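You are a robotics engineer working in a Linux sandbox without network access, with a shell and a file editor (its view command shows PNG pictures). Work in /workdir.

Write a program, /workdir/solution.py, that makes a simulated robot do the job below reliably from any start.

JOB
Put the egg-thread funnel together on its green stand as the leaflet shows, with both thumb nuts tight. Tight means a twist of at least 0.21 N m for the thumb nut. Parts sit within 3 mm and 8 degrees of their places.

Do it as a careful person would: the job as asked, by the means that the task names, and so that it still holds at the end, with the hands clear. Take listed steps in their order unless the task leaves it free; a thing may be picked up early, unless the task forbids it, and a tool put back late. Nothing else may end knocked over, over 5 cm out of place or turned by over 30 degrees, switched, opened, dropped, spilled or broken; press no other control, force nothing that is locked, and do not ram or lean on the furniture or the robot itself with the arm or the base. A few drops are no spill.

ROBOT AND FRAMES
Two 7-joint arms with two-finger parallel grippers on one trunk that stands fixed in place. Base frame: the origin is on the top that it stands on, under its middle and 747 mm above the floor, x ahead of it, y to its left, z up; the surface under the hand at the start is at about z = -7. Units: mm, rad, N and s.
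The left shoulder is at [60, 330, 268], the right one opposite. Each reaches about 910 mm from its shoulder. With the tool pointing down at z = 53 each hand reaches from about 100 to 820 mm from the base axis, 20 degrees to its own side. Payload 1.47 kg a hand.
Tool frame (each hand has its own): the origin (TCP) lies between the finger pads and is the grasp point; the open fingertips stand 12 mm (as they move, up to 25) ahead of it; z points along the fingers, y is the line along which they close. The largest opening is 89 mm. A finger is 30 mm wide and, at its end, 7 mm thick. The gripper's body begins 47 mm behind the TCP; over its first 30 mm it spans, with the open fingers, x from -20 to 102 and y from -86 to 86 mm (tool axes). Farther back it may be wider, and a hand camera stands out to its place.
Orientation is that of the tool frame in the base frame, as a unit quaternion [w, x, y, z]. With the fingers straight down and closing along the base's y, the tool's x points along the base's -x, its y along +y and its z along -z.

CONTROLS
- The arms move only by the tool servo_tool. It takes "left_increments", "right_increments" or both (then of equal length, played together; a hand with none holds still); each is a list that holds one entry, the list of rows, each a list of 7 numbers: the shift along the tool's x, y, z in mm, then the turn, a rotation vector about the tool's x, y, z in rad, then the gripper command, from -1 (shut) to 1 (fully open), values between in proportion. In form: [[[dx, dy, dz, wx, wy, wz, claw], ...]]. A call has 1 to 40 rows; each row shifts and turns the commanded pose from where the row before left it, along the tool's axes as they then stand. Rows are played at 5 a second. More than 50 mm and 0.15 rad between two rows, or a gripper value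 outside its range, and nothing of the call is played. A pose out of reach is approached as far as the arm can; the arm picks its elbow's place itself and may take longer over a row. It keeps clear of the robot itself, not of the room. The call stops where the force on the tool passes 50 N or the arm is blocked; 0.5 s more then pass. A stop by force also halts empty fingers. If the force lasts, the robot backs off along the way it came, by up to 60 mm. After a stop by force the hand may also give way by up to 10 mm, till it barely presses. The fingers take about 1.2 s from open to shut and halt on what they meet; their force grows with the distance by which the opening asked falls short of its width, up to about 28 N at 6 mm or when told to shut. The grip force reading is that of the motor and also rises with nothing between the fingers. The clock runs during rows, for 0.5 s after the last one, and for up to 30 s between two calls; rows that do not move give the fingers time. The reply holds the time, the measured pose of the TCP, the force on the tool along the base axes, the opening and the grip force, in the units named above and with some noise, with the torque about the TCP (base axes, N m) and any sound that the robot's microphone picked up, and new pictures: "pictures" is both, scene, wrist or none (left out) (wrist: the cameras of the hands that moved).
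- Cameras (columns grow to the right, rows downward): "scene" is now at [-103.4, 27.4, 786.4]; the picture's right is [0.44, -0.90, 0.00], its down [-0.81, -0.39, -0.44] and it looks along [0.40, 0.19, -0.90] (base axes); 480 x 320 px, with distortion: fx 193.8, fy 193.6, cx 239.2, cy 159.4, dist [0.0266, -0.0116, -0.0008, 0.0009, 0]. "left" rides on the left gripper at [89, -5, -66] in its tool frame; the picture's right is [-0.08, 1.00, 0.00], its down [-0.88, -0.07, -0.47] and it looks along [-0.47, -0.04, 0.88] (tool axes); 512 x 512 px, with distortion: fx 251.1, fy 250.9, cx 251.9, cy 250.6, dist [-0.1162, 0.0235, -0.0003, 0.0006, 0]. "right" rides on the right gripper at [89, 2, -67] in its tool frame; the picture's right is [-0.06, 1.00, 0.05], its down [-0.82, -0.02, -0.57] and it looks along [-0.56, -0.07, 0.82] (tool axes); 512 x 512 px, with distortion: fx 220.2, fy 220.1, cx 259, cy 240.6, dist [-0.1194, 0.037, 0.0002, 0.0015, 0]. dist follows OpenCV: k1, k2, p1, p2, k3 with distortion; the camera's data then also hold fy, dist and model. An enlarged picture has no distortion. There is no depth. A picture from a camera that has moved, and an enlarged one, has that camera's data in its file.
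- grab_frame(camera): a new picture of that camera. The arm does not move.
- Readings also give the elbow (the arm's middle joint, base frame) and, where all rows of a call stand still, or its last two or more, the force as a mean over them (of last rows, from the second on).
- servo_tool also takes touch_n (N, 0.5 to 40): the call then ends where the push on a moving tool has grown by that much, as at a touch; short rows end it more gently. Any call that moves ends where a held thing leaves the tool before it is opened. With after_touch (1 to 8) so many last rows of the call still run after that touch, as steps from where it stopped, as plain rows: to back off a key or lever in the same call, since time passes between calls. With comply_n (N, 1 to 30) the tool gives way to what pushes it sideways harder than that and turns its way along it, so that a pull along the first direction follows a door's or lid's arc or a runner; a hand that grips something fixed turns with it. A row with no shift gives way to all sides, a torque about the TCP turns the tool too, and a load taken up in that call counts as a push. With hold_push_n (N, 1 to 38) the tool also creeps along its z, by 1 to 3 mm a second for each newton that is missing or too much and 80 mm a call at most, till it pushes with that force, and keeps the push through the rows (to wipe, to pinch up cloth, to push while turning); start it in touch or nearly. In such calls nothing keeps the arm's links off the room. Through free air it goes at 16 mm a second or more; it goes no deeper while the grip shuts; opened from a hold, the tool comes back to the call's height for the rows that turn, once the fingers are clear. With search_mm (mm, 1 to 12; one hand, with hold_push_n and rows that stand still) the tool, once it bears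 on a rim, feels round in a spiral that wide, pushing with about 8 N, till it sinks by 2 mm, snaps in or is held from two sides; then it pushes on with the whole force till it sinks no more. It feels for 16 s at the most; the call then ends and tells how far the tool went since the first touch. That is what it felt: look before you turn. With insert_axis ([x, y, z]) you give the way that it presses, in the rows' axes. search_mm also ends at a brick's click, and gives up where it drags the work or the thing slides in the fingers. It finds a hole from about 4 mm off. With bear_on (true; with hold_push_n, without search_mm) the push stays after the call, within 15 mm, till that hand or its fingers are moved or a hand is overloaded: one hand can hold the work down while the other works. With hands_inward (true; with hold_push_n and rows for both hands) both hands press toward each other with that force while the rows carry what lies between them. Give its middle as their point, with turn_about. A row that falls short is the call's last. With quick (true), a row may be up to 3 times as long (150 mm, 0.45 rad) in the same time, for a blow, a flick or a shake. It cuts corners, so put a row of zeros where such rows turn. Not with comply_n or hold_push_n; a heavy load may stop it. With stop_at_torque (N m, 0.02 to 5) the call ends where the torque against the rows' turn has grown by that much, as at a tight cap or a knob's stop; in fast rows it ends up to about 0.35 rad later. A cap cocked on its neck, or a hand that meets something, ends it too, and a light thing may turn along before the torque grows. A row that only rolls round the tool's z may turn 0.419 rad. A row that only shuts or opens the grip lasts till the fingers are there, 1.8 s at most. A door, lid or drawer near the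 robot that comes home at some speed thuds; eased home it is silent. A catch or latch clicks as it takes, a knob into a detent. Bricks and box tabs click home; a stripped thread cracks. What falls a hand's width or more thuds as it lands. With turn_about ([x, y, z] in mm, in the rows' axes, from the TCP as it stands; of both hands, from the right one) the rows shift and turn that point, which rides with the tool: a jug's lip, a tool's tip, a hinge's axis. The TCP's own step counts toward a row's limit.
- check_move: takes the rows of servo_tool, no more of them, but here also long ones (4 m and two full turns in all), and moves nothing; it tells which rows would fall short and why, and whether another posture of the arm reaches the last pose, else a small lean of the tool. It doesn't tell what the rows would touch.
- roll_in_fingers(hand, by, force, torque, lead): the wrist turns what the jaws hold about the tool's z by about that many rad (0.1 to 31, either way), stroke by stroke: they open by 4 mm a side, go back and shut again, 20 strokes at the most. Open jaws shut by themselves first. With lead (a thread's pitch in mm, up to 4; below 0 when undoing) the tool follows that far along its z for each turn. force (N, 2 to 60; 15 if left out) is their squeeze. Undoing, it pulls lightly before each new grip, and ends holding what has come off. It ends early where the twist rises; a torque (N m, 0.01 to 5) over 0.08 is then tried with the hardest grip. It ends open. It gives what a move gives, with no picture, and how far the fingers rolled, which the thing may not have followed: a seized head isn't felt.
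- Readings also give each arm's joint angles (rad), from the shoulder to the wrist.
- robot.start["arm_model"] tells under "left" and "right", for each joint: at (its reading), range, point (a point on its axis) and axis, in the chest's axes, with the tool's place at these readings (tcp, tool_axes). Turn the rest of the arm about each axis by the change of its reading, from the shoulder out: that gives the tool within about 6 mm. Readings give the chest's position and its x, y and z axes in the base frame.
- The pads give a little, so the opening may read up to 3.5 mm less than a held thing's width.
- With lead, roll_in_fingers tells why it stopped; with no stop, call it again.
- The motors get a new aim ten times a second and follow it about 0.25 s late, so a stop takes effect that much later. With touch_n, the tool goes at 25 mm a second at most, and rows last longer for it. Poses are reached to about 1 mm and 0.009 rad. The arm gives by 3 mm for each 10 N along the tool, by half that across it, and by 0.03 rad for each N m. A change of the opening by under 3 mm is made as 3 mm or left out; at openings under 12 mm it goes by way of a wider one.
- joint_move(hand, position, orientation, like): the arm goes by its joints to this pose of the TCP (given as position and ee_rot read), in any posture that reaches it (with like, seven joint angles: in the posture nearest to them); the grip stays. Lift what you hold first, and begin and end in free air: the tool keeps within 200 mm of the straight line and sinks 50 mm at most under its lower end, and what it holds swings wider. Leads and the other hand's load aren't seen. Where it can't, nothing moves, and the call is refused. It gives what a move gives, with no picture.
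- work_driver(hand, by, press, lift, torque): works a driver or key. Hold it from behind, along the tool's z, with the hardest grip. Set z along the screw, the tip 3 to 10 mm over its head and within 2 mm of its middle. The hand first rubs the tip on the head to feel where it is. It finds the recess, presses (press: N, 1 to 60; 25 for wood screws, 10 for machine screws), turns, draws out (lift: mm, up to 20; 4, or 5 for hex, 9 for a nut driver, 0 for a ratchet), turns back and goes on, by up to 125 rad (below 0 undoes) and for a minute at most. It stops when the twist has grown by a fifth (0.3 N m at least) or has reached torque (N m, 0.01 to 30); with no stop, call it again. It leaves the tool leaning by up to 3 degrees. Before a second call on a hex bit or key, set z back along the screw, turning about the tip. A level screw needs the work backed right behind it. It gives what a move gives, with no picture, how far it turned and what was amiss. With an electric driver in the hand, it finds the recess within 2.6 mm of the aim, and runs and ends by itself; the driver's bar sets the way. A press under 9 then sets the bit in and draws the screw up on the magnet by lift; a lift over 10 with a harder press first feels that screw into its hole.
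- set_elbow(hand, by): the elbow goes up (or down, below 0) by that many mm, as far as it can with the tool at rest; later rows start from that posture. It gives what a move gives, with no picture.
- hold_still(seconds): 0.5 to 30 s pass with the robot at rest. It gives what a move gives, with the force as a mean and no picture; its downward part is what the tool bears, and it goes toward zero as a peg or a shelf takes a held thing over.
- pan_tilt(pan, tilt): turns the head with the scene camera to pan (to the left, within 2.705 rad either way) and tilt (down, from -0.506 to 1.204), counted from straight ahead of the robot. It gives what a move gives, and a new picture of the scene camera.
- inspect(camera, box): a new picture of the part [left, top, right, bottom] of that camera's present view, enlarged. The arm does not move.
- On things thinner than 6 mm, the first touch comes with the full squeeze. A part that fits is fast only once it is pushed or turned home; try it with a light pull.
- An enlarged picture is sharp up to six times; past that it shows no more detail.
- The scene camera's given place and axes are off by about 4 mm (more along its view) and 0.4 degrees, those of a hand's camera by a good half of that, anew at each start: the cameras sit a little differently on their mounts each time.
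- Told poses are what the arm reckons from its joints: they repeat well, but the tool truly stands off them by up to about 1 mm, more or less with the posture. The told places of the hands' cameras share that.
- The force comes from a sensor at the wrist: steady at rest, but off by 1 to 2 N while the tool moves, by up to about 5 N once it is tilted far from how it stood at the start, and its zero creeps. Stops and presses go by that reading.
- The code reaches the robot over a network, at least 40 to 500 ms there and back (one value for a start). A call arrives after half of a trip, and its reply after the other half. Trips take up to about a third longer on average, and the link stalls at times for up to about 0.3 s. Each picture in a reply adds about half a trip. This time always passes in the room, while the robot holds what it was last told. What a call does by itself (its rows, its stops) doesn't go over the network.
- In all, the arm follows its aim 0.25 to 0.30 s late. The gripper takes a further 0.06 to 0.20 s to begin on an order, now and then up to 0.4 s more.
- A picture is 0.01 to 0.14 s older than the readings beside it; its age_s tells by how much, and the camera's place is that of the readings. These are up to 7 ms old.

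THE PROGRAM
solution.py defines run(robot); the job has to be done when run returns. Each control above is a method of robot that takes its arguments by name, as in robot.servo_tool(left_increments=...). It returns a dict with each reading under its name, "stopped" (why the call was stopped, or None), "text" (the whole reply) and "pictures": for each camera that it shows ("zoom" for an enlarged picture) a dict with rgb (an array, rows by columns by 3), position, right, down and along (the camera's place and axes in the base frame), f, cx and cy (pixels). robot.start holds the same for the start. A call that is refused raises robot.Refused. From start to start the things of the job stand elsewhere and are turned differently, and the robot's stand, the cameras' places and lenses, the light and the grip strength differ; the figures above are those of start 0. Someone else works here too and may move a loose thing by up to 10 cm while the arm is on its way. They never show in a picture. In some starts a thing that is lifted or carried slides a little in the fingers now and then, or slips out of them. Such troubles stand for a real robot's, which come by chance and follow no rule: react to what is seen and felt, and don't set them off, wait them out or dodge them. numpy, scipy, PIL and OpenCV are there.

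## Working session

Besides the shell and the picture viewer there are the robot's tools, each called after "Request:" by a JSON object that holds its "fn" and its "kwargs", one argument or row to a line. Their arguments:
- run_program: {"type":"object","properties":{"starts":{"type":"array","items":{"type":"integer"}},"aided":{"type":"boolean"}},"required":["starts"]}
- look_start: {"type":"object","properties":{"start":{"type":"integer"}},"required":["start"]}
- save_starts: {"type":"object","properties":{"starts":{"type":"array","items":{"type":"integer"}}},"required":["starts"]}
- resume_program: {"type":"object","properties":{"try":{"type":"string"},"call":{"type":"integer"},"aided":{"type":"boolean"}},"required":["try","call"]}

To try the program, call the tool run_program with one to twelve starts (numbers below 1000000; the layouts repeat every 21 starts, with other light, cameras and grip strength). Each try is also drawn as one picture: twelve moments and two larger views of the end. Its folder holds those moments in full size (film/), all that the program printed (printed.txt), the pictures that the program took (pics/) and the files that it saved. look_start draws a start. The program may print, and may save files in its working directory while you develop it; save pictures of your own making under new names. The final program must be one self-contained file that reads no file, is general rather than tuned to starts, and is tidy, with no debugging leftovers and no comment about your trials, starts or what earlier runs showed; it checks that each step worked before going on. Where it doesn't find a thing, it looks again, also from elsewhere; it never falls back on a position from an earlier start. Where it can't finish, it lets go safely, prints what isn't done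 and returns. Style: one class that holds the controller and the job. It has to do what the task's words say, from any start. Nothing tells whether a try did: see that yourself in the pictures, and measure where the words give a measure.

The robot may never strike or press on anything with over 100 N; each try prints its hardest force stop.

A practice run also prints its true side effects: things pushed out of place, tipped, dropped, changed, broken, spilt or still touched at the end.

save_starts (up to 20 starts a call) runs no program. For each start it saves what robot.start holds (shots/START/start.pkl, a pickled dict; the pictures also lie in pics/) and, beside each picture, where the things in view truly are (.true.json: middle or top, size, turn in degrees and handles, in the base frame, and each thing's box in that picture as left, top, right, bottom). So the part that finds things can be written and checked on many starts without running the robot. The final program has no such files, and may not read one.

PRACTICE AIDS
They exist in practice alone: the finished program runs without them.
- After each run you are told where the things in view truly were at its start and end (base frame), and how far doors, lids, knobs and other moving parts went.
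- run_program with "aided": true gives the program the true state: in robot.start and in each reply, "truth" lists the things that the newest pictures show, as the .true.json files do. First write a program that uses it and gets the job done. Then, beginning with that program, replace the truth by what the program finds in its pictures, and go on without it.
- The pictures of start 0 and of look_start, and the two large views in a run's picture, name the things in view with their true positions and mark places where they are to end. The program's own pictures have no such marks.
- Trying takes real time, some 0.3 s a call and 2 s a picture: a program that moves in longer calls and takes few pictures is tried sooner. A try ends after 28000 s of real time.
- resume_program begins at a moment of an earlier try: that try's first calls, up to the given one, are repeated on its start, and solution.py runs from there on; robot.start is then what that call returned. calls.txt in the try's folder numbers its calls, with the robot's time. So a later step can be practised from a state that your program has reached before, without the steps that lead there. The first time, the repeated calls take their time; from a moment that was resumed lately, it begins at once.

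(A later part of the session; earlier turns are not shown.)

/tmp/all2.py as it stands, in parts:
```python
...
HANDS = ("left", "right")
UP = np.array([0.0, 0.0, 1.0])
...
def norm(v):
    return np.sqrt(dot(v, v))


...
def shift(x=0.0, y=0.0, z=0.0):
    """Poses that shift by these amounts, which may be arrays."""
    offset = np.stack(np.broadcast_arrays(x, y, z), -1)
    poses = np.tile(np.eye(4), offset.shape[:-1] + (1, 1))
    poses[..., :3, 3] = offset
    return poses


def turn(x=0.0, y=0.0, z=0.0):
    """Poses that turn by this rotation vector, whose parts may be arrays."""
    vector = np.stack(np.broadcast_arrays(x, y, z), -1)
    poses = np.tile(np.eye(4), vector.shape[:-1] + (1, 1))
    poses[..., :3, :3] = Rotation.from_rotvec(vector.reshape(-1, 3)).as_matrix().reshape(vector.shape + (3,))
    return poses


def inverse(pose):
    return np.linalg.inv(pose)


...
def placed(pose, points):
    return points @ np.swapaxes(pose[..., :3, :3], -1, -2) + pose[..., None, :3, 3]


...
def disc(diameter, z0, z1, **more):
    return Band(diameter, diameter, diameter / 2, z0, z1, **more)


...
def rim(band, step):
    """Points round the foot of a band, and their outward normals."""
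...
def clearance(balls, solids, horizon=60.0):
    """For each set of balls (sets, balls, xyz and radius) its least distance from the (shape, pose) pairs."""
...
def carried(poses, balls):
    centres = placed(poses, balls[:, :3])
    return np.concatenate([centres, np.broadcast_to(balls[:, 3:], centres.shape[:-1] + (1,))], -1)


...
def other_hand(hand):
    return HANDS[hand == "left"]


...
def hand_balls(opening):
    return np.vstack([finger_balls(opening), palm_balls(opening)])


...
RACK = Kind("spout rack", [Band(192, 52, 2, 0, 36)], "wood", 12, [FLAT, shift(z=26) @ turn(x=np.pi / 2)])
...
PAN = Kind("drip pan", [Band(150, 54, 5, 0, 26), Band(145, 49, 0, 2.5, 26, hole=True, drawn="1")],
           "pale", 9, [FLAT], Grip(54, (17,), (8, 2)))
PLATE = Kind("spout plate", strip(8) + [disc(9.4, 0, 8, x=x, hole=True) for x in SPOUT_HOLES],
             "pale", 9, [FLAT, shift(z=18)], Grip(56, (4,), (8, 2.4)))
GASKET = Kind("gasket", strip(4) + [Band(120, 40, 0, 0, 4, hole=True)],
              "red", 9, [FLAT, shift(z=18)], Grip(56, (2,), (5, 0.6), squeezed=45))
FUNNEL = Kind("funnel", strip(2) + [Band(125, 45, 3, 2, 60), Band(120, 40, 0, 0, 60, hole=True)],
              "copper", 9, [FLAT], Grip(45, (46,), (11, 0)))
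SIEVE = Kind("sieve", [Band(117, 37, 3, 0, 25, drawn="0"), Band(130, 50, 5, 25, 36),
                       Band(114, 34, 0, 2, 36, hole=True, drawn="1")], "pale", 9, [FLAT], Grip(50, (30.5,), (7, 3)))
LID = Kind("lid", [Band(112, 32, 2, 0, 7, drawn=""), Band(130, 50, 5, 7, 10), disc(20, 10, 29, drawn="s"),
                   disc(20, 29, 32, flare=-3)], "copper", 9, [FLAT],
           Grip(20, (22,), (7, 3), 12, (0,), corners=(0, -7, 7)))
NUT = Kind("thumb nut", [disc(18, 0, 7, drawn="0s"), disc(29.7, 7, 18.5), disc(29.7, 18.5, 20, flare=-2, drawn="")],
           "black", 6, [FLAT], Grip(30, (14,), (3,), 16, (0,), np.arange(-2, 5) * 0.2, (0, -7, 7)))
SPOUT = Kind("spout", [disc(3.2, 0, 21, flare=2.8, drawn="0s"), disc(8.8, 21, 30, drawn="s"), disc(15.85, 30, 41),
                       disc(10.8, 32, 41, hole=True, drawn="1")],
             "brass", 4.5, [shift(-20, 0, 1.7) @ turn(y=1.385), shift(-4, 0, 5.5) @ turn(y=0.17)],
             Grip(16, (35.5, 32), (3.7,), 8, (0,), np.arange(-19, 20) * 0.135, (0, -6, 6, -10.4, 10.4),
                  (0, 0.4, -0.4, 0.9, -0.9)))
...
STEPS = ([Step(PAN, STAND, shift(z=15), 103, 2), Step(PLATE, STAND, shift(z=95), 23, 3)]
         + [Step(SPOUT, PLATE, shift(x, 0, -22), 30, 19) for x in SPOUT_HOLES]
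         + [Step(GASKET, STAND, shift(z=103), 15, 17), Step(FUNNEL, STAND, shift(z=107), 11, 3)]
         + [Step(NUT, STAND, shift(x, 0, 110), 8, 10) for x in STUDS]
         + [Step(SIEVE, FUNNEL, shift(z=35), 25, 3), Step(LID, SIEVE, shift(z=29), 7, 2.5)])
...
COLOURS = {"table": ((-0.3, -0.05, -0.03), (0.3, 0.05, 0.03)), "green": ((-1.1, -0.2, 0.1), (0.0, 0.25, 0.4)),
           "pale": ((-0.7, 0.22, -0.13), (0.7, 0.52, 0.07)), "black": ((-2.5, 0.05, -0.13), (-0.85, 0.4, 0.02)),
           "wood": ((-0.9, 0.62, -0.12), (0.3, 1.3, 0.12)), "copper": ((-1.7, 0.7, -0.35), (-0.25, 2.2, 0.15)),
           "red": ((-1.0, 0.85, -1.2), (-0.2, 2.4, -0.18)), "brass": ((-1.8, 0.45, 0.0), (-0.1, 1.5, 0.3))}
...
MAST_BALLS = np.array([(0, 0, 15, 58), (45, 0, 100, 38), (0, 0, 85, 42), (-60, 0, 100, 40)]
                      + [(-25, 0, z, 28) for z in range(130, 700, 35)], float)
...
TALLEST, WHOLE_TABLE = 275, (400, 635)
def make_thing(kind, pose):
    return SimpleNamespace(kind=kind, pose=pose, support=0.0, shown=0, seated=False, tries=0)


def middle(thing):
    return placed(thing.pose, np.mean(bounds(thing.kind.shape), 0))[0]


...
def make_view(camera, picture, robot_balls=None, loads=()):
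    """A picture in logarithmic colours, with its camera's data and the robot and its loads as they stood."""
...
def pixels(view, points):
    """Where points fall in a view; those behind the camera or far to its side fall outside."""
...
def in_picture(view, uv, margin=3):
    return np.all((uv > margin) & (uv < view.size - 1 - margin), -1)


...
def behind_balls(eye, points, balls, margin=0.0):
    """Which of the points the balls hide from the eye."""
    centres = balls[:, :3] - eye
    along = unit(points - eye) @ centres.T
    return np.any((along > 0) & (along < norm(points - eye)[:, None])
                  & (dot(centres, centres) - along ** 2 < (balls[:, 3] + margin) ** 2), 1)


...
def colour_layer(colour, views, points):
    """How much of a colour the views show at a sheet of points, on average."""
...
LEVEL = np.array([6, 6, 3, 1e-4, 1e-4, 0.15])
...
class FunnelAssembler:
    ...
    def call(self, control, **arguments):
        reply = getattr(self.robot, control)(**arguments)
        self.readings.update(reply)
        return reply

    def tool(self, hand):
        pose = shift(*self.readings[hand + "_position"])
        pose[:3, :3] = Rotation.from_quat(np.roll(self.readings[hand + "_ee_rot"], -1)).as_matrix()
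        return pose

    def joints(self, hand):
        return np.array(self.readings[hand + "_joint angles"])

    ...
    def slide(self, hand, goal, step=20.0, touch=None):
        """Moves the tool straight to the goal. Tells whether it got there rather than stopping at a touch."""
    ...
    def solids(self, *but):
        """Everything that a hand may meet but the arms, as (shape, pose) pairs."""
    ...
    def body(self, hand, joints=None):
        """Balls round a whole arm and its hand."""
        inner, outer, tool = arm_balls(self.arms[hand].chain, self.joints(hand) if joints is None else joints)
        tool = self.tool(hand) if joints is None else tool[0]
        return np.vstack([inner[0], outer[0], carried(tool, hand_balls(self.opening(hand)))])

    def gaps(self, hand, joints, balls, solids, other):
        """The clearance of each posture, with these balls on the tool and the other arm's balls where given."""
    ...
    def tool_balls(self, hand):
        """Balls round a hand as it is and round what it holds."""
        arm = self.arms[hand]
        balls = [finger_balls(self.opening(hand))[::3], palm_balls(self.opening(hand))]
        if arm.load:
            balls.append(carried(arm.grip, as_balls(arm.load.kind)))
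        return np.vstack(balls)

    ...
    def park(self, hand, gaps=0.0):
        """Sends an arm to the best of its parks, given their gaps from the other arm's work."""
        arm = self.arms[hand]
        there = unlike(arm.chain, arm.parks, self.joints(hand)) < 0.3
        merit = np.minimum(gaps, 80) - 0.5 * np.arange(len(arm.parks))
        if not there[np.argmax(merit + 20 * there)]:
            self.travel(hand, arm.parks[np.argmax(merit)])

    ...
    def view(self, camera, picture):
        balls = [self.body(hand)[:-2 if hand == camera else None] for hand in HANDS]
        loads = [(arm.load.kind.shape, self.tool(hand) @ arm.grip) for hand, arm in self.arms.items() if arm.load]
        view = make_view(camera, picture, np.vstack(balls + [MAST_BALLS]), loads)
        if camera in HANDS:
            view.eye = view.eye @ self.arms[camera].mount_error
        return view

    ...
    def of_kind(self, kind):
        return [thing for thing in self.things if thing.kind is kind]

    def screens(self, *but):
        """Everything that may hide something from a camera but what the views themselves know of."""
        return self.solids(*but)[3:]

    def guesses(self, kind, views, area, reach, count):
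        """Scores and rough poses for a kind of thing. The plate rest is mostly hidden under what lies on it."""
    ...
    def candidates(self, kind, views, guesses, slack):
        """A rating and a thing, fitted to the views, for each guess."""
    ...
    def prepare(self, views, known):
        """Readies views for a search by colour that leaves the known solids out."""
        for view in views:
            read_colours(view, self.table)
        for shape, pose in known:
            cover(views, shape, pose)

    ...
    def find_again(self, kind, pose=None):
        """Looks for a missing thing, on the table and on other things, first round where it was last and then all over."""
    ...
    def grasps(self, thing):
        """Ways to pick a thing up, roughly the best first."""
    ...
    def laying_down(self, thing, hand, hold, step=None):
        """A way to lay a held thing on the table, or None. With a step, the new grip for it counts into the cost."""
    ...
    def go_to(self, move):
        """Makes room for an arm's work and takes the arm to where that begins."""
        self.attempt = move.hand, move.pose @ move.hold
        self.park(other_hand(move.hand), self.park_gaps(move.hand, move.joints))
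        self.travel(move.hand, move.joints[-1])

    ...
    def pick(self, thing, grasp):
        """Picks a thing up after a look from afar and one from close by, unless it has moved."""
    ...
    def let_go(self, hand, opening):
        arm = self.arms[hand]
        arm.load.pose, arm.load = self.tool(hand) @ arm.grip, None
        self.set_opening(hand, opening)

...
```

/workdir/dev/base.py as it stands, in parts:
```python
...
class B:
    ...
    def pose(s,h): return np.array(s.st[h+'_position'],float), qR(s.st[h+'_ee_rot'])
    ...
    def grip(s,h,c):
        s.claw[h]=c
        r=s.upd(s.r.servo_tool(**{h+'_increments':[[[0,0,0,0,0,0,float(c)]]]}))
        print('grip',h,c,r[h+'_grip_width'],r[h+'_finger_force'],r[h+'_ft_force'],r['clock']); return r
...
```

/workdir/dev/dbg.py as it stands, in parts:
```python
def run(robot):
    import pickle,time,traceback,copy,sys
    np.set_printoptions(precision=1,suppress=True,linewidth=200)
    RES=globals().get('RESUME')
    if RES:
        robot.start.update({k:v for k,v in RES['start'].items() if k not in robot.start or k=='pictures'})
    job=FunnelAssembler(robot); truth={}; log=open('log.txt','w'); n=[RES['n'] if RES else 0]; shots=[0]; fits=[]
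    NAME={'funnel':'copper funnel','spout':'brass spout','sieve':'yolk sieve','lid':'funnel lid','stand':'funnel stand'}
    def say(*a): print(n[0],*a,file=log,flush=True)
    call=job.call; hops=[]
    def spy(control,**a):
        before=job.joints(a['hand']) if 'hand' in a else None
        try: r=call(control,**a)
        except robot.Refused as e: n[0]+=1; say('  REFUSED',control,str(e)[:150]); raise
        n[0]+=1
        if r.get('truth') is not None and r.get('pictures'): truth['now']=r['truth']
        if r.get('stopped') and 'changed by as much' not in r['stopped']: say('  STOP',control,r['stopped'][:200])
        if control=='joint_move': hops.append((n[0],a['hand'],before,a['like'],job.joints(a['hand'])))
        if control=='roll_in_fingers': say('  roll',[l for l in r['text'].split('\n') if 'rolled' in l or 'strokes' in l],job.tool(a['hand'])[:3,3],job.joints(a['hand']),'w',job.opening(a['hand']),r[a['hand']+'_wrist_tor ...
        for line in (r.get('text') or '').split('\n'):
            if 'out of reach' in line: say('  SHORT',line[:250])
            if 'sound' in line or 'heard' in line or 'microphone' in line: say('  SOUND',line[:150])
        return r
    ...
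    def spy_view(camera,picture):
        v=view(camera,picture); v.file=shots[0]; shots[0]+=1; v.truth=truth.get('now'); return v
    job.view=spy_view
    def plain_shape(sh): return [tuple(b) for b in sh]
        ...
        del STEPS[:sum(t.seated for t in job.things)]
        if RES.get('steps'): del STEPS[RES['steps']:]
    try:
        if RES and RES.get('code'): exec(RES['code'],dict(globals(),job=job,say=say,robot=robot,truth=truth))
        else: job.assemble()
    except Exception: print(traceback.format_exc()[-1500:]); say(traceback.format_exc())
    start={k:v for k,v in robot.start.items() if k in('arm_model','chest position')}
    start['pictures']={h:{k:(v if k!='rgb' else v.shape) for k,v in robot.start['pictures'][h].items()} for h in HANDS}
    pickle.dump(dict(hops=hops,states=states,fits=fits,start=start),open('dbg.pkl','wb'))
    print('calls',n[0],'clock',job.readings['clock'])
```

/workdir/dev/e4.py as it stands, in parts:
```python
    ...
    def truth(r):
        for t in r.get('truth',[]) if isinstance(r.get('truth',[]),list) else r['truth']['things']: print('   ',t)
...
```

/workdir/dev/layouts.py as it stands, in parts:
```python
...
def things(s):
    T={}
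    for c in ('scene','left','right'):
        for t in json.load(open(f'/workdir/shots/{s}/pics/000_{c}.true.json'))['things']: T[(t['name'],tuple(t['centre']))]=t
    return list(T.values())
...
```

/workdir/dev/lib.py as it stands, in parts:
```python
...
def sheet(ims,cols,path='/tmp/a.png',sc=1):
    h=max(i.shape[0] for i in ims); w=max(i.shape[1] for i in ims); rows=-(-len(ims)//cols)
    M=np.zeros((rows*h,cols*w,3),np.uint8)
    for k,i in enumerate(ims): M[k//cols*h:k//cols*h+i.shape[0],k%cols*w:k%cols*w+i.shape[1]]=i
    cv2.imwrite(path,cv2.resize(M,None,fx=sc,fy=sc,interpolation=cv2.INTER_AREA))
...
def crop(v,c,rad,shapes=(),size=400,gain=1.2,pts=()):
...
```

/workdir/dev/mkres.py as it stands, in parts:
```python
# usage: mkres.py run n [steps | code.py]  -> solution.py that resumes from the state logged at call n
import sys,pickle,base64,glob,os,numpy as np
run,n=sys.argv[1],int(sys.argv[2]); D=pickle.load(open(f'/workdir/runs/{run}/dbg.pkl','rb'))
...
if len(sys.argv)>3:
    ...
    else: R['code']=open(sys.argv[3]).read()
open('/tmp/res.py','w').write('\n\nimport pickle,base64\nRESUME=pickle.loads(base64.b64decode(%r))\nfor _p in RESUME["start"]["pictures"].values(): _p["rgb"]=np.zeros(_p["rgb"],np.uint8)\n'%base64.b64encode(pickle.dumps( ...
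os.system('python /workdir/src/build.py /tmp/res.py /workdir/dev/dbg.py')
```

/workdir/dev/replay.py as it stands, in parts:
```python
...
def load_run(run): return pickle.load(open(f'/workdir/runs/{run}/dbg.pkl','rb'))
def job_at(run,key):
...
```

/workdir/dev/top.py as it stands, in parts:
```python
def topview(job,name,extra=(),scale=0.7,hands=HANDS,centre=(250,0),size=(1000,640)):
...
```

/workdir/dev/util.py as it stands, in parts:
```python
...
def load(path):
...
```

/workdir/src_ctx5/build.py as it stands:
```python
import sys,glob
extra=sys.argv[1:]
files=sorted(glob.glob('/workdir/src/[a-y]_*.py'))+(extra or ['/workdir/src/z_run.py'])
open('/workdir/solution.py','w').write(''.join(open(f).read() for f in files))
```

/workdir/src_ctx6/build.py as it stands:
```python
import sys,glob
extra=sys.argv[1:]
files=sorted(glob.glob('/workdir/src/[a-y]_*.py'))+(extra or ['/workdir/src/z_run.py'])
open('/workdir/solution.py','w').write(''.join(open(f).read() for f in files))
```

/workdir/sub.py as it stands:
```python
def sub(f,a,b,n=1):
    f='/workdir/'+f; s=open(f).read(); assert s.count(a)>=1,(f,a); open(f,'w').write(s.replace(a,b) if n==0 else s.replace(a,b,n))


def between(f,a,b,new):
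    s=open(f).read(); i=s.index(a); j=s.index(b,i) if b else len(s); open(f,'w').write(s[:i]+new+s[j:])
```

```bash
cd /workdir && export OMP_NUM_THREADS=1 OPENBLAS_NUM_THREADS=1 && cat >> dev/replay.py <<'E'
def json_views(run,job,lo,hi):
    out=[]
    for f in sorted(glob.glob(f'/workdir/runs/{run}/pics/*.json')):
        n,cam=os.path.basename(f)[:-5].split('_')
        if lo<=int(n)<=hi and cam in HANDS:
            p=json.load(open(f)); p['rgb']=np.asarray(Image.open(f[:-4]+'png').convert('RGB')); a=job.arms[cam]
            v=make_view(cam,p); v.balls=np.vstack([carried(v.eye@inverse(a.mount),hand_balls(30))[:-2],MAST_BALLS]+[job.body(h)[:8] for h in HANDS]); v.eye=v.eye@a.mount_error; v.rgb=p['rgb']; v.n=int(n); out.append(v)
    return out
E
cat > /tmp/a.py <<'E'
exec(open('/workdir/dev/replay.py').read())
run='028_start1'; job=job_at(run,(88,'do_step')); views=json_views(run,job,10,70)
job.things=[t for t in job.things if t.kind is not SPOUT]
job.prepare(views,job.screens())
G=job.guesses(SPOUT,views,job.table,WHOLE_TABLE,20); C=job.candidates(SPOUT,views,G,LEVEL)
for (r,t),g in sorted(zip(C,G),key=lambda p:-p[0][0])[:22]: print('%.2f %.2f %.2f'%(r,g[0],t.support),middle(t),t.pose[:3,2],clearance(np.r_[middle(t)+2*UP,2].reshape(1,1,4),job.screens()))
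c=np.array([171,-200,21.]); vs=[v for v in views if in_picture(v,pixels(v,c))]
sheet([crop(v,c,50,size=300) for v in vs],5)
E
python /tmp/a.py; head -3 runs/028_start1/calls.txt
```

```text
1.49 0.52 0.48 [448.36 -43.19   1.04] [0.82 0.53 0.18] [60.]
1.46 0.42 0.52 [ 438.47 -292.97    0.85] [-0.68  0.71  0.18] [60.]
1.42 0.50 0.46 [376.2  142.03   1.09] [-0.45 -0.88  0.18] [46.99]
1.27 0.43 0.42 [420.48 133.86   1.55] [-0.37 -0.91  0.18] [60.]
0.97 0.39 0.29 [ 422.82 -295.44   -0.07] [0.52 0.83 0.18] [55.23]
0.94 0.40 0.27 [355.95 133.94   1.68] [ 0.95 -0.27  0.18] [28.03]
0.91 0.38 0.27 [469.19 -46.04   0.84] [-0.72  0.67  0.18] [50.56]
0.89 0.36 0.27 [429.22 119.6    1.61] [-0.97  0.18  0.18] [60.]
0.85 0.37 0.24 [ 434.81 -269.53    0.17] [-0.31 -0.93  0.18] [60.]
0.82 0.40 0.21 [384.38 129.64   1.82] [-0.98  0.01  0.18] [56.78]
0.75 0.38 0.18 [465.94 -23.47   0.77] [-0.54 -0.82  0.18] [57.85]
0.72 0.41 0.15 [362.97 117.8    1.3 ] [0.49 0.85 0.18] [37.18]
0.72 0.34 0.19 [401.3  120.46   2.7 ] [0.98 0.09 0.18] [60.]
0.71 0.41 0.15 [370.04 115.69   1.18] [0.05 0.98 0.18] [44.48]
0.70 0.36 0.17 [415.08 107.4    1.42] [0.05 0.98 0.18] [60.]
0.70 0.37 0.16 [ 415.45 -281.69    0.93] [ 0.98 -0.12  0.18] [44.99]
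0.68 0.13 0.28 [565.88 157.6    2.39] [0.35 0.92 0.18] [-1.31]
0.65 0.37 0.14 [ 416.78 -274.69    0.61] [ 0.79 -0.58  0.18] [44.74]
0.52 0.12 0.20 [247.5  -14.84  21.04] [0.04 0.16 0.99] [0.21]
0.52 0.18 0.17 [446.86 -44.06  20.2 ] [0.16 0.06 0.99] [60.]
0.45 0.17 0.14 [452.97 -45.99  20.35] [-0.05  0.16  0.99] [60.]
0.44 0.15 0.15 [ 688.4  -297.79   22.01] [0.16 0.06 0.99] [26.93]
1 1.0 s servo_tool
2 2.6 s servo_tool
3 3.7 s servo_tool
```

View /tmp/a.png

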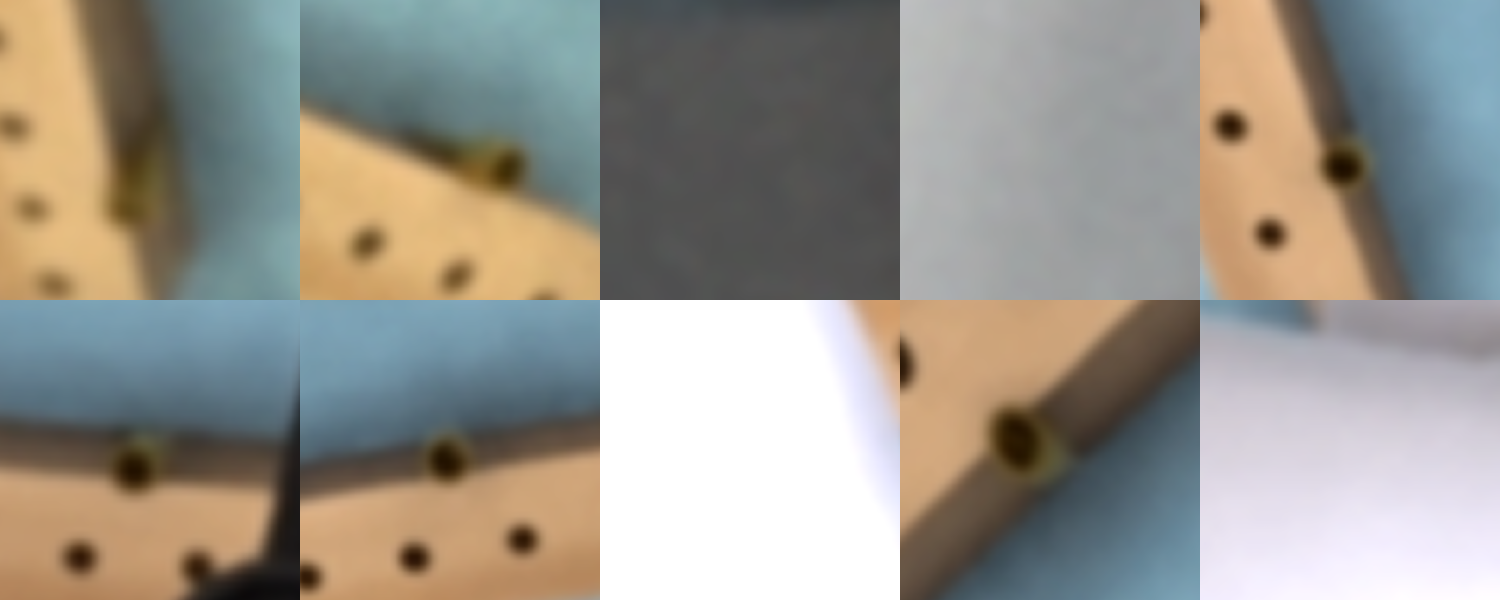

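Request:
{"fn": "save_starts", "kwargs": {
  "starts": [22,43,31,52]
}}

```text
shots/22: start.pkl, pics/000_scene.true.json, pics/000_right.true.json, pics/000_left.true.json
shots/43: start.pkl, pics/000_scene.true.json, pics/000_right.true.json, pics/000_left.true.json
shots/31: start.pkl, pics/000_scene.true.json, pics/000_right.true.json, pics/000_left.true.json
shots/52: start.pkl, pics/000_scene.true.json, pics/000_right.true.json, pics/000_left.true.json
```

```bash
cd /workdir && python - <<'E'
import json,glob
for s in (1,22,43,10,31,52):
    f=glob.glob(f'shots/{s}/**/*scene*.true.json',recursive=True)[0]; T=json.load(open(f)); T=T if isinstance(T,list) else T.get('things',T)
    print(s,[(t['name'].split()[-1][:4],[round(x) for x in t['centre']],t.get('tilt')) for t in T if t['name'] in('brass spout','spout rack','thumb nut','funnel stand')])
E
```

```text
1 [('spou', [376, 142, 1], 79), ('spou', [448, -43, 1], 79), ('spou', [421, 135, 1], 79), ('spou', [438, -293, 1], 79), ('spou', [171, -200, 21], 10), ('nut', [252, -298, 6], 0), ('nut', [180, -331, 6], 0), ('stan', [266, 102, 55], 0)]
22 [('spou', [376, 142, 1], 79), ('spou', [448, -43, 1], 79), ('spou', [421, 135, 1], 79), ('spou', [438, -293, 1], 79), ('spou', [171, -200, 21], 10), ('nut', [252, -298, 6], 0), ('nut', [180, -331, 6], 0), ('stan', [266, 102, 55], 0)]
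43 [('spou', [376, 142, 1], 79), ('spou', [448, -43, 1], 79), ('spou', [421, 135, 1], 79), ('spou', [438, -293, 1], 79), ('spou', [171, -200, 21], 10), ('nut', [252, -298, 6], 0), ('nut', [180, -331, 6], 0), ('stan', [266, 102, 55], 0)]
10 [('spou', [406, -202, -4], 79), ('spou', [86, -479, -4], 79), ('spou', [273, -547, -4], 79), ('spou', [242, -513, 16], 9), ('spou', [348, -305, -4], 79), ('nut', [25, -445, 0], 0), ('nut', [323, -387, 0], 0), ('stan', [204, -164, 49], 0)]
31 [('spou', [406, -202, -4], 79), ('spou', [87, -479, -4], 79), ('spou', [273, -547, -4], 79), ('spou', [243, -512, 16], 9), ('spou', [348, -305, -4], 79), ('nut', [25, -445, 0], 0), ('nut', [323, -387, 0], 0), ('stan', [204, -164, 49], 0)]
52 [('spou', [406, -202, -4], 79), ('spou', [86, -479, -4], 79), ('spou', [273, -547, -4], 79), ('spou', [242, -513, 16], 9), ('spou', [348, -305, -4], 79), ('nut', [25, -445, 0], 0), ('nut', [323, -387, 0], 0), ('stan', [204, -164, 49], 0), ('rack', [236, -412, 8], 0)]
```

```bash
cd /workdir && export OMP_NUM_THREADS=1 OPENBLAS_NUM_THREADS=1 && cat > /tmp/a.py <<'E'
exec(open('/workdir/dev/replay.py').read())
for run in ('028_start1','028_start10','028_start0','028_start7','027_start17','027_start19'):
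    D=load_run(run); n=min(k[0] for k in D['states'] if k[1]=='do_step'); n0=min(k[0] for k in D['states'] if k[1]=='feel_table')
    job=job_at(run,(n,'do_step')); views=json_views(run,job,10,n0+14)
    job.things=[t for t in job.things if t.kind is not SPOUT]
    job.prepare(views,[])
    rack=job.of_kind(RACK)[0]; P,N=rim(RACK.shape[0],3)
    poses=rack.pose@shift(*(P+1.7*N+6*UP).T)@turn(z=np.arctan2(N[:,1],N[:,0]))@turn(y=0.16)
    pts=placed(poses,np.array([[0,0,41.]]))
    ring=placed(poses,np.array([[6.6*np.cos(a),6.6*np.sin(a),41.] for a in np.arange(8)*np.pi/4]))
    COLOURS['dark']=((-3,-1,-1),(-1.2,3,1))
    sc=colour_layer('brass',views,ring).mean(1); sd=colour_layer('dark',views,pts)[:,0]; sb=colour_layer('brass',views,pts)[:,0]
    t0=time.time(); C=job.candidates(SPOUT,views,[(0,p) for p in poses],LEVEL); print(run,len(views),'%.1f s'%(time.time()-t0),rack.pose[2,2])
    for i in np.argsort([-c[0] for c in C])[:6]: print('  %.2f  ring %.2f dark %.2f mid %.2f'%(C[i][1].support,sc[i],sd[i],sb[i]),middle(C[i][1]))
    print('   best ring',[('%.2f'%sc[i],middle(C[i][1]).round().tolist()) for i in np.argsort(-sc)[:3]])
    print('   best dark',[('%.2f'%sd[i],middle(C[i][1]).round().tolist()) for i in np.argsort(-sd)[:3]])
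E
python /tmp/a.py
```

```text
028_start1 16 11.0 s 0.9999999999994933
  0.40  ring 0.62 dark 0.22 mid 0.83 [ 170.95 -201.34   21.  ]
  0.40  ring 0.78 dark 0.65 mid 0.85 [ 171.22 -200.44   21.37]
  0.40  ring 0.81 dark 0.70 mid 0.85 [ 171.11 -200.73   21.18]
  0.39  ring 0.68 dark 0.22 mid 0.84 [ 171.25 -200.06   21.57]
  0.39  ring 0.74 dark 0.61 mid 0.85 [ 171.09 -200.94   21.14]
  0.24  ring 0.01 dark 0.01 mid 0.01 [ 104.13 -261.39   22.5 ]
   best ring [('0.81', [171.0, -201.0, 21.0]), ('0.78', [171.0, -200.0, 21.0]), ('0.74', [171.0, -201.0, 21.0])]
   best dark [('0.70', [171.0, -201.0, 21.0]), ('0.65', [171.0, -200.0, 21.0]), ('0.62', [143.0, -283.0, 23.0])]
028_start10 17 16.9 s 0.9999999999969574
  0.46  ring 0.57 dark 0.52 mid 0.69 [ 242.44 -511.42   15.36]
  0.46  ring 0.57 dark 0.66 mid 0.60 [ 242.25 -511.54   15.39]
  0.46  ring 0.46 dark 0.28 mid 0.55 [ 241.82 -511.64   15.37]
  0.45  ring 0.53 dark 0.55 mid 0.58 [ 242.1  -511.55   15.29]
  0.45  ring 0.52 dark 0.16 mid 0.63 [ 242.69 -511.32   15.25]
  0.19  ring 0.46 dark 0.32 mid 0.53 [ 231.65 -308.78   14.97]
   best ring [('0.57', [242.0, -512.0, 15.0]), ('0.57', [242.0, -511.0, 15.0]), ('0.53', [242.0, -512.0, 15.0])]
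   best dark [('0.66', [242.0, -512.0, 15.0]), ('0.55', [242.0, -512.0, 15.0]), ('0.52', [242.0, -511.0, 15.0])]
028_start0 14 11.5 s 0.9999999999989537
  0.17  ring 0.10 dark 0.16 mid 0.17 [154.53 -42.72  19.14]
  0.17  ring 0.13 dark 0.15 mid 0.16 [155.31 -44.37  18.84]
  0.17  ring 0.07 dark 0.11 mid 0.17 [154.14 -41.82  19.28]
  0.16  ring 0.30 dark 0.00 mid 0.21 [143.76  97.88  18.14]
  0.16  ring 0.48 dark 0.01 mid 0.48 [158.71  96.25  19.66]
  0.16  ring 0.43 dark 0.01 mid 0.49 [157.72  96.64  19.62]
   best ring [('0.57', [180.0, 55.0, 19.0]), ('0.57', [179.0, 58.0, 20.0]), ('0.57', [181.0, 52.0, 19.0])]
   best dark [('0.16', [155.0, -43.0, 19.0]), ('0.15', [155.0, -44.0, 19.0]), ('0.11', [154.0, -42.0, 19.0])]
028_start7 14 14.1 s 0.999999999997634
  0.18  ring 0.36 dark 0.01 mid 0.34 [282.81  24.23  21.85]
  0.18  ring 0.36 dark 0.01 mid 0.35 [282.69  22.89  21.62]
  0.17  ring 0.37 dark 0.01 mid 0.38 [282.16   9.55  20.48]
  0.17  ring 0.37 dark 0.01 mid 0.34 [282.62  22.09  21.61]
  0.17  ring 0.38 dark 0.01 mid 0.37 [282.15   7.86  20.65]
  0.17  ring 0.37 dark 0.01 mid 0.39 [282.17  12.03  20.37]
   best ring [('0.70', [253.0, 61.0, 20.0]), ('0.69', [249.0, 63.0, 21.0]), ('0.68', [254.0, 61.0, 20.0])]
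   best dark [('0.11', [229.0, 61.0, 20.0]), ('0.11', [230.0, 61.0, 20.0]), ('0.11', [234.0, 61.0, 20.0])]
027_start17 14 15.7 s 0.9999999999997062
  0.15  ring 0.11 dark 0.00 mid 0.09 [ 251.98 -123.09   19.74]
  0.15  ring 0.09 dark 0.00 mid 0.09 [ 251.63 -123.11   19.73]
  0.15  ring 0.30 dark 0.01 mid 0.27 [262.6   86.69  18.46]
  0.15  ring 0.12 dark 0.00 mid 0.13 [ 252.28 -122.92   19.74]
  0.15  ring 0.23 dark 0.02 mid 0.21 [264.58  86.08  18.27]
  0.14  ring 0.06 dark 0.00 mid 0.07 [ 251.69 -122.85   19.95]
   best ring [('0.42', [241.0, 82.0, 19.0]), ('0.41', [245.0, 83.0, 20.0]), ('0.41', [239.0, 82.0, 20.0])]
   best dark [('0.08', [223.0, -11.0, 18.0]), ('0.08', [223.0, -13.0, 19.0]), ('0.08', [224.0, -19.0, 18.0])]
027_start19 15 15.8 s 0.9999999999997204
  0.17  ring 0.12 dark 0.10 mid 0.10 [199.76 -18.78  18.75]
  0.17  ring 0.17 dark 0.10 mid 0.19 [199.91 -20.85  19.46]
  0.17  ring 0.15 dark 0.10 mid 0.19 [199.83 -20.54  19.34]
  0.16  ring 0.23 dark 0.00 mid 0.20 [262.59  36.13  18.97]
  0.16  ring 0.32 dark 0.07 mid 0.30 [230.41  44.68  16.49]
  0.16  ring 0.33 dark 0.06 mid 0.29 [232.39  44.41  16.19]
   best ring [('0.40', [263.0, -13.0, 20.0]), ('0.40', [264.0, -34.0, 19.0]), ('0.40', [263.0, -68.0, 20.0])]
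   best dark [('0.18', [200.0, -46.0, 18.0]), ('0.18', [199.0, -42.0, 18.0]), ('0.17', [200.0, -47.0, 19.0])]
```

```bash
cd /workdir && grep -c REFUSED runs/028_start1/log.txt; sed -n 84,90p runs/028_start1/calls.txt; python - <<'E'
from sub import sub
sub('dev/dbg.py',"except robot.Refused as e: n[0]+=1; say","except robot.Refused as e: say")
sub('dev/dbg.py',"v=view(camera,picture); v.file=shots[0]; shots[0]+=1; v.truth=truth.get('now'); return v",
 "v=view(camera,picture); v.file=shots[0]; shots[0]+=1; v.truth=truth.get('now'); v.n=n[0]\n        allviews.append(dict({k:x for k,x in vars(v).items() if k not in('tone','hue','free','loads')},loads=[(plain_shape(sh),P) for sh,P in v.loads])); return v")
sub('dev/dbg.py',"shots=[0]; fits=[]","shots=[0]; fits=[]; allviews=[]")
sub('dev/dbg.py',"dict(hops=hops,","dict(views=allviews,hops=hops,")
E
cat > dev/x_drop.py <<'E'
rng=np.random.default_rng(1)
NM={'funnel':'copper funnel','spout':'brass spout','sieve':'yolk sieve','lid':'funnel lid'}
def true_of(kind,near):
    for pan in (-0.5,0.5,0):
        r=job.call('pan_tilt',pan=pan,tilt=1.1)
        ts=[t for t in r['truth'] if t['name']==NM.get(kind.name,kind.name) and all(norm(middle(o)-t['centre'])>6 for o in job.of_kind(kind))]
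        if ts: return ts[0]
for kind,count in ((NUT,4),(NUT,4),(LID,3),(SIEVE,3),(PAN,3),(FUNNEL,3),(GASKET,2),(PLATE,2)):
    step=[s for s in STEPS if s.kind is kind][0]
    for k in range(count):
        try:
            thing=job.of_kind(kind)[-1]
            for _ in range(3):
                g=sorted(islice(job.grasps(thing),6),key=lambda m:m.cost)[0]; job.pick(thing,g); h=g.hand; arm=job.arms[h]
                if arm.load: break
            if k==0:
                job.slide(h,shift(z=-20)@arm.aim); at=job.tool(h)[:3,3]; job.let_go(h,kind.grip.width+12)
            else:
                m=job.laying_down(thing,h,inverse(arm.grip)); job.go_to(m)
                a=rng.uniform(0,6.28); d=np.array([np.cos(a),np.sin(a),0]); T=arm.aim
                T=shift(*T[:3,3]+100*UP)@turn(*rng.normal(0,0.15,3))@shift(*-T[:3,3])@T; at=T[:3,3]
                with suppress(RuntimeError): job.slide(h,shift(*-70*d)@T,30)
                rows=job.rows(h,shift(*50*d)@T,30); arm.claw=(kind.grip.width+12)/44.4-1
                for r in rows[1:]: r[6]=arm.claw
                job.call('servo_tool',**{h+'_increments':[rows]}); arm.aim=job.tool(h); arm.load=None
            job.things=[t for t in job.things if t is not thing]
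            job.call('hold_still',seconds=2); job.park(h)
            t=true_of(kind,at); print(kind.name,k,'from',at,'->',t and (t['centre'],t['tilt']))
            if t is None: break
            if t['tilt']>8:
                job.things.append(make_thing(RACK._replace(name='spout rack',shape=[disc(max(t['size']),-25,25)]),shift(*t['centre']))); break
            job.find_again(kind,shift(*t['centre']))
        except (RuntimeError,IndexError,AttributeError) as e:
            print(kind.name,k,'error',e); break
E
python dev/mkres.py 028_start1 88 dev/x_drop.py
```

```text
0
84 155.4 s joint_move
85 157.4 s joint_move
86 159.4 s joint_move
87 161.3 s joint_move
88 161.4 s grab_frame
89 165.2 s servo_tool
90 167.7 s joint_move
(88, 'do_step')
```

Request:
{"fn": "resume_program", "kwargs": {
  "try": "028_start1",
  "call": 88,
  "aided": true
}}

```text
start 1: the program ran to its end; ended at 727 s after 361 calls; force stops 0; side effects: fios plate is still touched; fios pan was dropped, not set down; fios lid was dropped, not set down; fios body was dropped, not set down; fios sieve was dropped, not set down; picture: runs/030_start1/film.png
truly, at the start (base frame, mm): drip pan middle [277.0, -186.0, 9.0], turned -91.0 degrees; spout plate middle [207.0, 446.0, 18.0], turned 91.0 degrees; gasket middle [318.0, 419.0, 16.0], turned 98.0 degrees; copper funnel middle [473.0, 347.0, 26.0], turned -82.0 degrees; brass spout middle [376.0, 142.0, 1.0], turned -24.0 degrees; brass spout middle [448.0, -43.0, 1.0], turned 125.0 degrees; brass spout middle [421.0, 135.0, 1.0], turned -20.0 degrees; brass spout middle [438.0, -293.0, 1.0], turned -135.0 degrees; brass spout middle [171.0, -200.0, 21.0], turned 96.0 degrees; yolk sieve middle [351.0, -98.0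, 14.0], turned -89.0 degrees; funnel lid middle [348.0, -252.0, 12.0], turned -103.0 degrees; thumb nut middle [252.0, -298.0, 6.0], turned -120.0 degrees; thumb nut middle [180.0, -331.0, 6.0], turned -28.0 degrees; funnel stand middle [266.0, 102.0, 55.0], turned -98.0 degrees; leaflet middle [614.0, -40.0, 128.0], turned -103.0 degrees; plate rest middle [271.0, 426.0, 5.0], turned -96.0 degrees
truly, at the end (base frame, mm): drip pan middle [343.0, -103.0, 9.0], turned -133.0 degrees; spout plate middle [207.0, 446.0, 99.0], turned 94.0 degrees; gasket middle [389.0, 375.0, -2.0], turned 75.0 degrees; copper funnel middle [473.0, 316.0, 28.0], turned 28.0 degrees; brass spout middle [376.0, 142.0, 1.0], turned -24.0 degrees; brass spout middle [448.0, -43.0, 1.0], turned 125.0 degrees; brass spout middle [421.0, 135.0, 1.0], turned -20.0 degrees; brass spout middle [438.0, -293.0, 1.0], turned -135.0 degrees; brass spout middle [171.0, -200.0, 21.0], turned 96.0 degrees; yolk sieve middle [406.0, -195.0, 14.0], turned 37.0 degrees; funnel lid middle [428.0, -464.0, 12.0], turned 132.0 degrees; thumb nut middle [240.0, -272.0, 8.0], turned -22.0 degrees; thumb nut middle [197.0, -270.0, 11.0], turned 110.0 degrees; plate rest middle [265.0, 424.0, 5.0], turned -99.0 degrees; funnel stand middle [266.0, 102.0, 55.0], turned -98.0 degrees
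thumb nut 0 error no free way for the left arm
thumb nut 0 from [ 251.8 -297.9   93.4] -> ([240.0, -272.0, 8.0], 52)
lid 0 from [ 349.  -252.5   96.8] -> ([347.0, -252.0, 12.0], 0)
lid 1 from [ 413.8 -446.7  166.3] -> ([432.0, -461.0, 12.0], 0)
lid 2 from [ 413.4 -446.4  166.5] -> ([428.0, -464.0, 12.0], 0)
sieve 0 from [351.5 -88.3 103.5] -> ([347.0, -92.0, 14.0], 0)
sieve 1 from [ 386.1 -176.3  172.4] -> ([406.0, -154.0, 14.0], 0)
sieve 2 from [ 394.1 -170.3  172.4] -> ([406.0, -195.0, 14.0], 0)
drip pan 0 from [ 277.7 -184.1   88.6] -> ([274.0, -186.0, 9.0], 0)
drip pan 1 from [ 343.  -102.6  156.9] -> ([330.0, -125.0, 9.0], 0)
drip pan 2 from [ 343.3 -102.4  157.1] -> ([343.0, -103.0, 9.0], 0)
funnel 0 from [473.7 347.9 116. ] -> ([474.0, 348.0, 26.0], 0)
funnel 1 from [497.9 329.7 184.9] -> ([486.0, 333.0, 26.0], 0)
funnel 2 from [497.8 328.8 184.8] -> ([473.0, 316.0, 28.0], 1)
gasket 0 error the gasket isn't where it was
spout plate 0 from [203.5 448.2  93.3] -> ([207.0, 446.0, 18.0], 0)
spout plate 1 error 'NoneType' object has no attribute 'hand'
calls 449 clock 726.8
```

```bash
cd /workdir && ls runs | tail -3; grep -v "lower left" runs/030_start1/log.txt | cut -c1-190 | head -16; grep -n -A6 "pick gasket" runs/030_start1/log.txt | cut -c1-190; export OMP_NUM_THREADS=1 OPENBLAS_NUM_THREADS=1; cat > /tmp/a.py <<'E'
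exec(open('/workdir/dev/replay.py').read()); exec(open('/workdir/dev/top.py').read())
job=job_at('028_start0',(297,'error'))
for h in HANDS: print(h,job.joints(h),job.tool(h)[:3,3],job.gaps(h,job.joints(h)[None],job.tool_balls(h),job.solids(),job.body(other_hand(h))))
print(job.arms['right'].parks)
topview(job,'/tmp/a.png',[job.body(h) for h in HANDS],scale=0.6,centre=(150,0),size=(900,600))
E
python /tmp/a.py
```

```text
028_start10
028_start7
030_start1
88 pick thumb nut [ 180.8 -331.4    6.2] left p-11 c3.7 w46 t 161
96   fit sight thumb nut sup 0.57 moved [ 0.2 -0.2  0.2] [-0.  0.  0.] err [ 1.  -0.7  0.3] tilt 0.0/0
98   fit sight thumb nut sup 0.55 moved [0.4 0.5 0.2] [-0.  0.  0.] err [ 1.4 -0.2  0.6] tilt 0.0/0
104 let_go w 29.6 f 28.3 z 61.7 t 186
106 pick thumb nut [ 253.  -298.1    6.2] left p0 c2.9 w46 t 190
110   fit sight thumb nut sup 0.58 moved [-1.1  0.2  0.1] [0. 0. 0.] err [-0.1  0.1  0.3] tilt 0.0/0
112   fit sight thumb nut sup 0.58 moved [ 0.1 -0.1 -0. ] [-0.  0.  0.] err [ 0.  -0.   0.3] tilt 0.0/0
118 let_go w 29.6 f 28.2 z 61.4 t 211
126 pick lid [ 348.3 -252.1   12.1] right p0 c0.4 w36 t 228
130   fit sight lid sup 0.74 moved [ 0.3  0.3 -0.1] [0.  0.  0.4] err [0.6 0.1 0. ] tilt 0.0/0
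132   fit sight lid sup 0.60 moved [ 1.  -0.4 -0.2] [ 0.   0.  -0.4] err [ 1.6 -0.3 -0.2] tilt 0.0/0
138 let_go w 20.0 f 27.7 z 60.1 t 244
145 find_again lid t 255
150   adopt [('2.41', [347.0, -253.0, 10.0], True), ('2.40', [347.0, -252.0, 10.0], False), ('2.20', [348.0, -252.0, 16.0], False), ('2.18', [348.0, -251.0, 16.0], False)] ['err [ 0.4 -0.6 -
150 pick lid [ 347.4 -252.6   12.2] right p-0 c0.5 w36 t 261
154   fit sight lid sup 0.72 moved [-0.3  0.2 -0. ] [-0.  -0.  -0.2] err [ 0.1 -0.3  0.2] tilt 0.0/0
80:414 pick gasket [317.8 418.7  15.6] left p-0 c0.9 w72 t 676
81-417   fit sight gasket sup 0.06 moved [ 1.4  1.  -0. ] [0.  0.  2.4] err [-69.8  44.7  17.6] tilt 0.0/180
82-417 pick spout plate [206.3 445.2  18.4] left p8 c5.4 w72 t 683
83-421   fit sight spout plate sup 0.73 moved [-2.2  1.1  0. ] [-0.  0. -2.] err [-0.8  0.3  0.5] tilt 0.0/0
84-423   fit sight spout plate sup 0.76 moved [-0.1  0.1 -0.1] [-0.  0.  0.] err [-1.   0.4  0.4] tilt 0.0/0
85-429 let_go w 56.0 f 27.7 z 79.0 t 699
86-434 find_again spout plate t 708
left [ 1.27  0.53  0.1   1.81  0.27  0.49 -0.73] [ 174.5 -302.1  104.6] [25.1]
right [ 0.4  -0.85  0.    2.15  0.    1.84  0.  ] [ 243.8 -251.3  420.2] [27.61]
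[[-1.6  -0.85  0.    2.15  0.    1.84  0.  ]
 [-1.8  -0.85  0.    2.15  0.    1.84  0.  ]
 [-1.4  -0.85  0.    2.15  0.    1.84  0.  ]
 [-1.6  -0.5   0.    2.    0.    1.64  0.  ]
 [-2.   -0.85  0.    2.15  0.    1.84  0.  ]
 [-1.2  -0.85  0.    2.15  0.    1.84  0.  ]
 [-1.8  -0.5   0.    2.    0.    1.64  0.  ]
 [-1.4  -0.5   0.    2.    0.    1.64  0.  ]
 [-2.2  -0.85  0.    2.15  0.    1.84  0.  ]
 [-1.   -0.85  0.    2.15  0.    1.84  0.  ]
 [-1.6  -0.1   0.    1.65  0.    1.59  0.  ]
 [-2.   -0.5   0.    2.    0.    1.64  0.  ]
 [-1.2  -0.5   0.    2.    0.    1.64  0.  ]
 [-2.4  -0.85  0.    2.15  0.    1.84  0.  ]
 [-0.8  -0.85  0.    2.15  0.    1.84  0.  ]
 [-1.8  -0.1   0.    1.65  0.    1.59  0.  ]
 [-1.4  -0.1   0.    1.65  0.    1.59  0.  ]
 [-2.2  -0.5   0.    2.    0.    1.64  0.  ]
 [-1.   -0.5   0.    2.    0.    1.64  0.  ]
 [-0.6  -0.85  0.    2.15  0.    1.84  0.  ]
 [-2.   -0.1   0.    1.65  0.    1.59  0.  ]
 [-1.2  -0.1   0.    1.65  0.    1.59  0.  ]
 [-2.4  -0.5   0.    2.    0.    1.64  0.  ]
 [-0.8  -0.5   0.    2.    0.    1.64  0.  ]
 [-0.4  -0.85  0.    2.15  0.    1.84  0.  ]
 [-2.2  -0.1   0.    1.65  0.    1.59  0.  ]
 [-1.   -0.1   0.    1.65  0.    1.59  0.  ]
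 [-0.6  -0.5   0.    2.    0.    1.64  0.  ]
 [-0.2  -0.85  0.    2.15  0.    1.84  0.  ]
 [-2.4  -0.1   0.    1.65  0.    1.59  0.  ]
 [-0.8  -0.1   0.    1.65  0.    1.59  0.  ]
 [-0.4  -0.5   0.    2.    0.    1.64  0.  ]
 [ 0.   -0.85  0.    2.15  0.    1.84  0.  ]
 [-0.6  -0.1   0.    1.65  0.    1.59  0.  ]
 [-0.2  -0.5   0.    2.    0.    1.64  0.  ]
 [ 0.2  -0.85  0.    2.15  0.    1.84  0.  ]
 [-0.4  -0.1   0.    1.65  0.    1.59  0.  ]
 [ 0.   -0.5   0.    2.    0.    1.64  0.  ]
 [ 0.4  -0.85  0.    2.15  0.    1.84  0.  ]
 [-0.2  -0.1   0.    1.65  0.    1.59  0.  ]
 [ 0.2  -0.5   0.    2.    0.    1.64  0.  ]
 [ 0.   -0.1   0.    1.65  0.    1.59  0.  ]
 [ 0.4  -0.5   0.    2.    0.    1.64  0.  ]
 [ 0.2  -0.1   0.    1.65  0.    1.59  0.  ]
 [ 0.4  -0.1   0.    1.65  0.    1.59  0.  ]]
```

View /tmp/a.png

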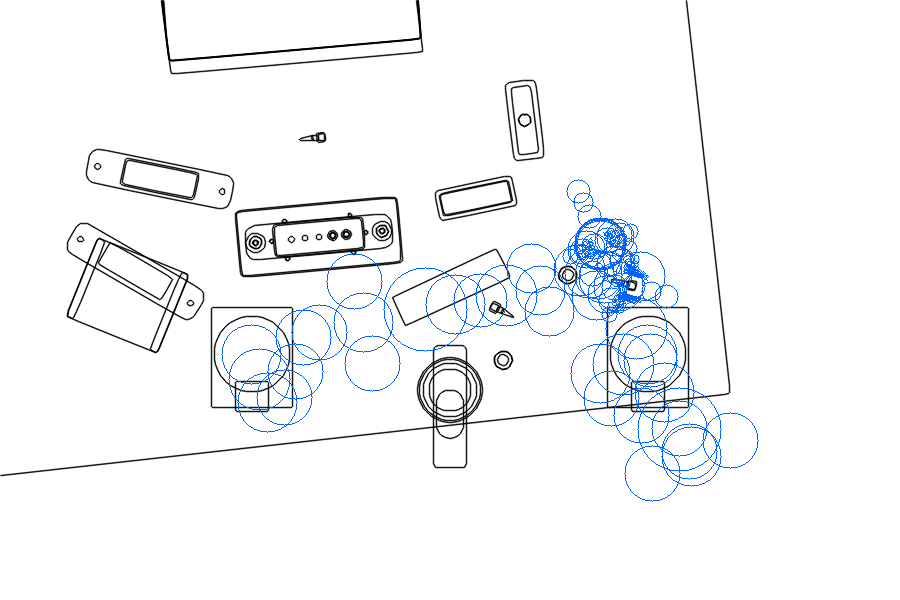

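```bash
cd /workdir && export OMP_NUM_THREADS=1 OPENBLAS_NUM_THREADS=1; ls runs/030_start1/pics | grep png | head -8; cat > /tmp/a.py <<'E'
exec(open('/workdir/dev/replay.py').read())
run='030_start1'; D=load_run(run)
files=sorted(glob.glob(f'/workdir/runs/{run}/pics/*.png'),key=lambda f:int(os.path.basename(f).split('_')[0])); print(len(files),len(D['views']))
job=job_at(run,(417,'pick')); views=json_views(run,job,140,2000)
for v in D['views'][::-1]:
    T=[t for t in v['truth'] if t['name']=='thumb nut']
    if len(T)==2: print(T); break
ims=[]
for c,th in (([240,-272,8.],52),([197,-270,11.],90)):
    c=np.array(c); vs=sorted([v for v in views if in_picture(v,pixels(v,c),20) and not behind_balls(v.eye[:3,3],c[None],v.balls)[0]],key=lambda v:norm(v.eye[:3,3]-c)/v.focal[0])[:5]
    ims+=[crop(v,c,35,size=300,gain=1.8) for v in vs]
sheet(ims,5)
for s in range(20):
    T=json.load(open(glob.glob(f'/workdir/shots/{s}/**/*scene*.true.json',recursive=True)[0])); T=T if isinstance(T,list) else T.get('things',T)
    print([t['tilt'] for t in T if t['name'] in('gasket','spout plate')],end=' ')
E
python /tmp/a.py
```

```text
110_right.png
119_zoom.png
121_zoom.png
135_zoom.png
137_zoom.png
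153_scene.png
157_zoom.png
159_right.png
77 62
[{'name': 'thumb nut', 'centre': [240.0, -272.0, 8.0], 'size': [30.0, 30.0, 20.0], 'yaw': -22.0, 'tilt': 52, 'foot_top_z': [-13.0, 30.0]}, {'name': 'thumb nut', 'centre': [197.0, -270.0, 11.0], 'size': [30.0, 30.0, 20.0], 'yaw': 110.0, 'tilt': 90, 'foot_top_z': [-10.0, 32.0]}]
[0, 0] [0, 0] [0, 0] [0, 0] [0, 0] [0] [0, 0] [0, 0] [0, 0] [0, 0] [0, 0] [0, 0] [0, 0] [0, 0] [0, 0] [0, 0] [0, 0] [] [0, 0] [0, 0] 
```

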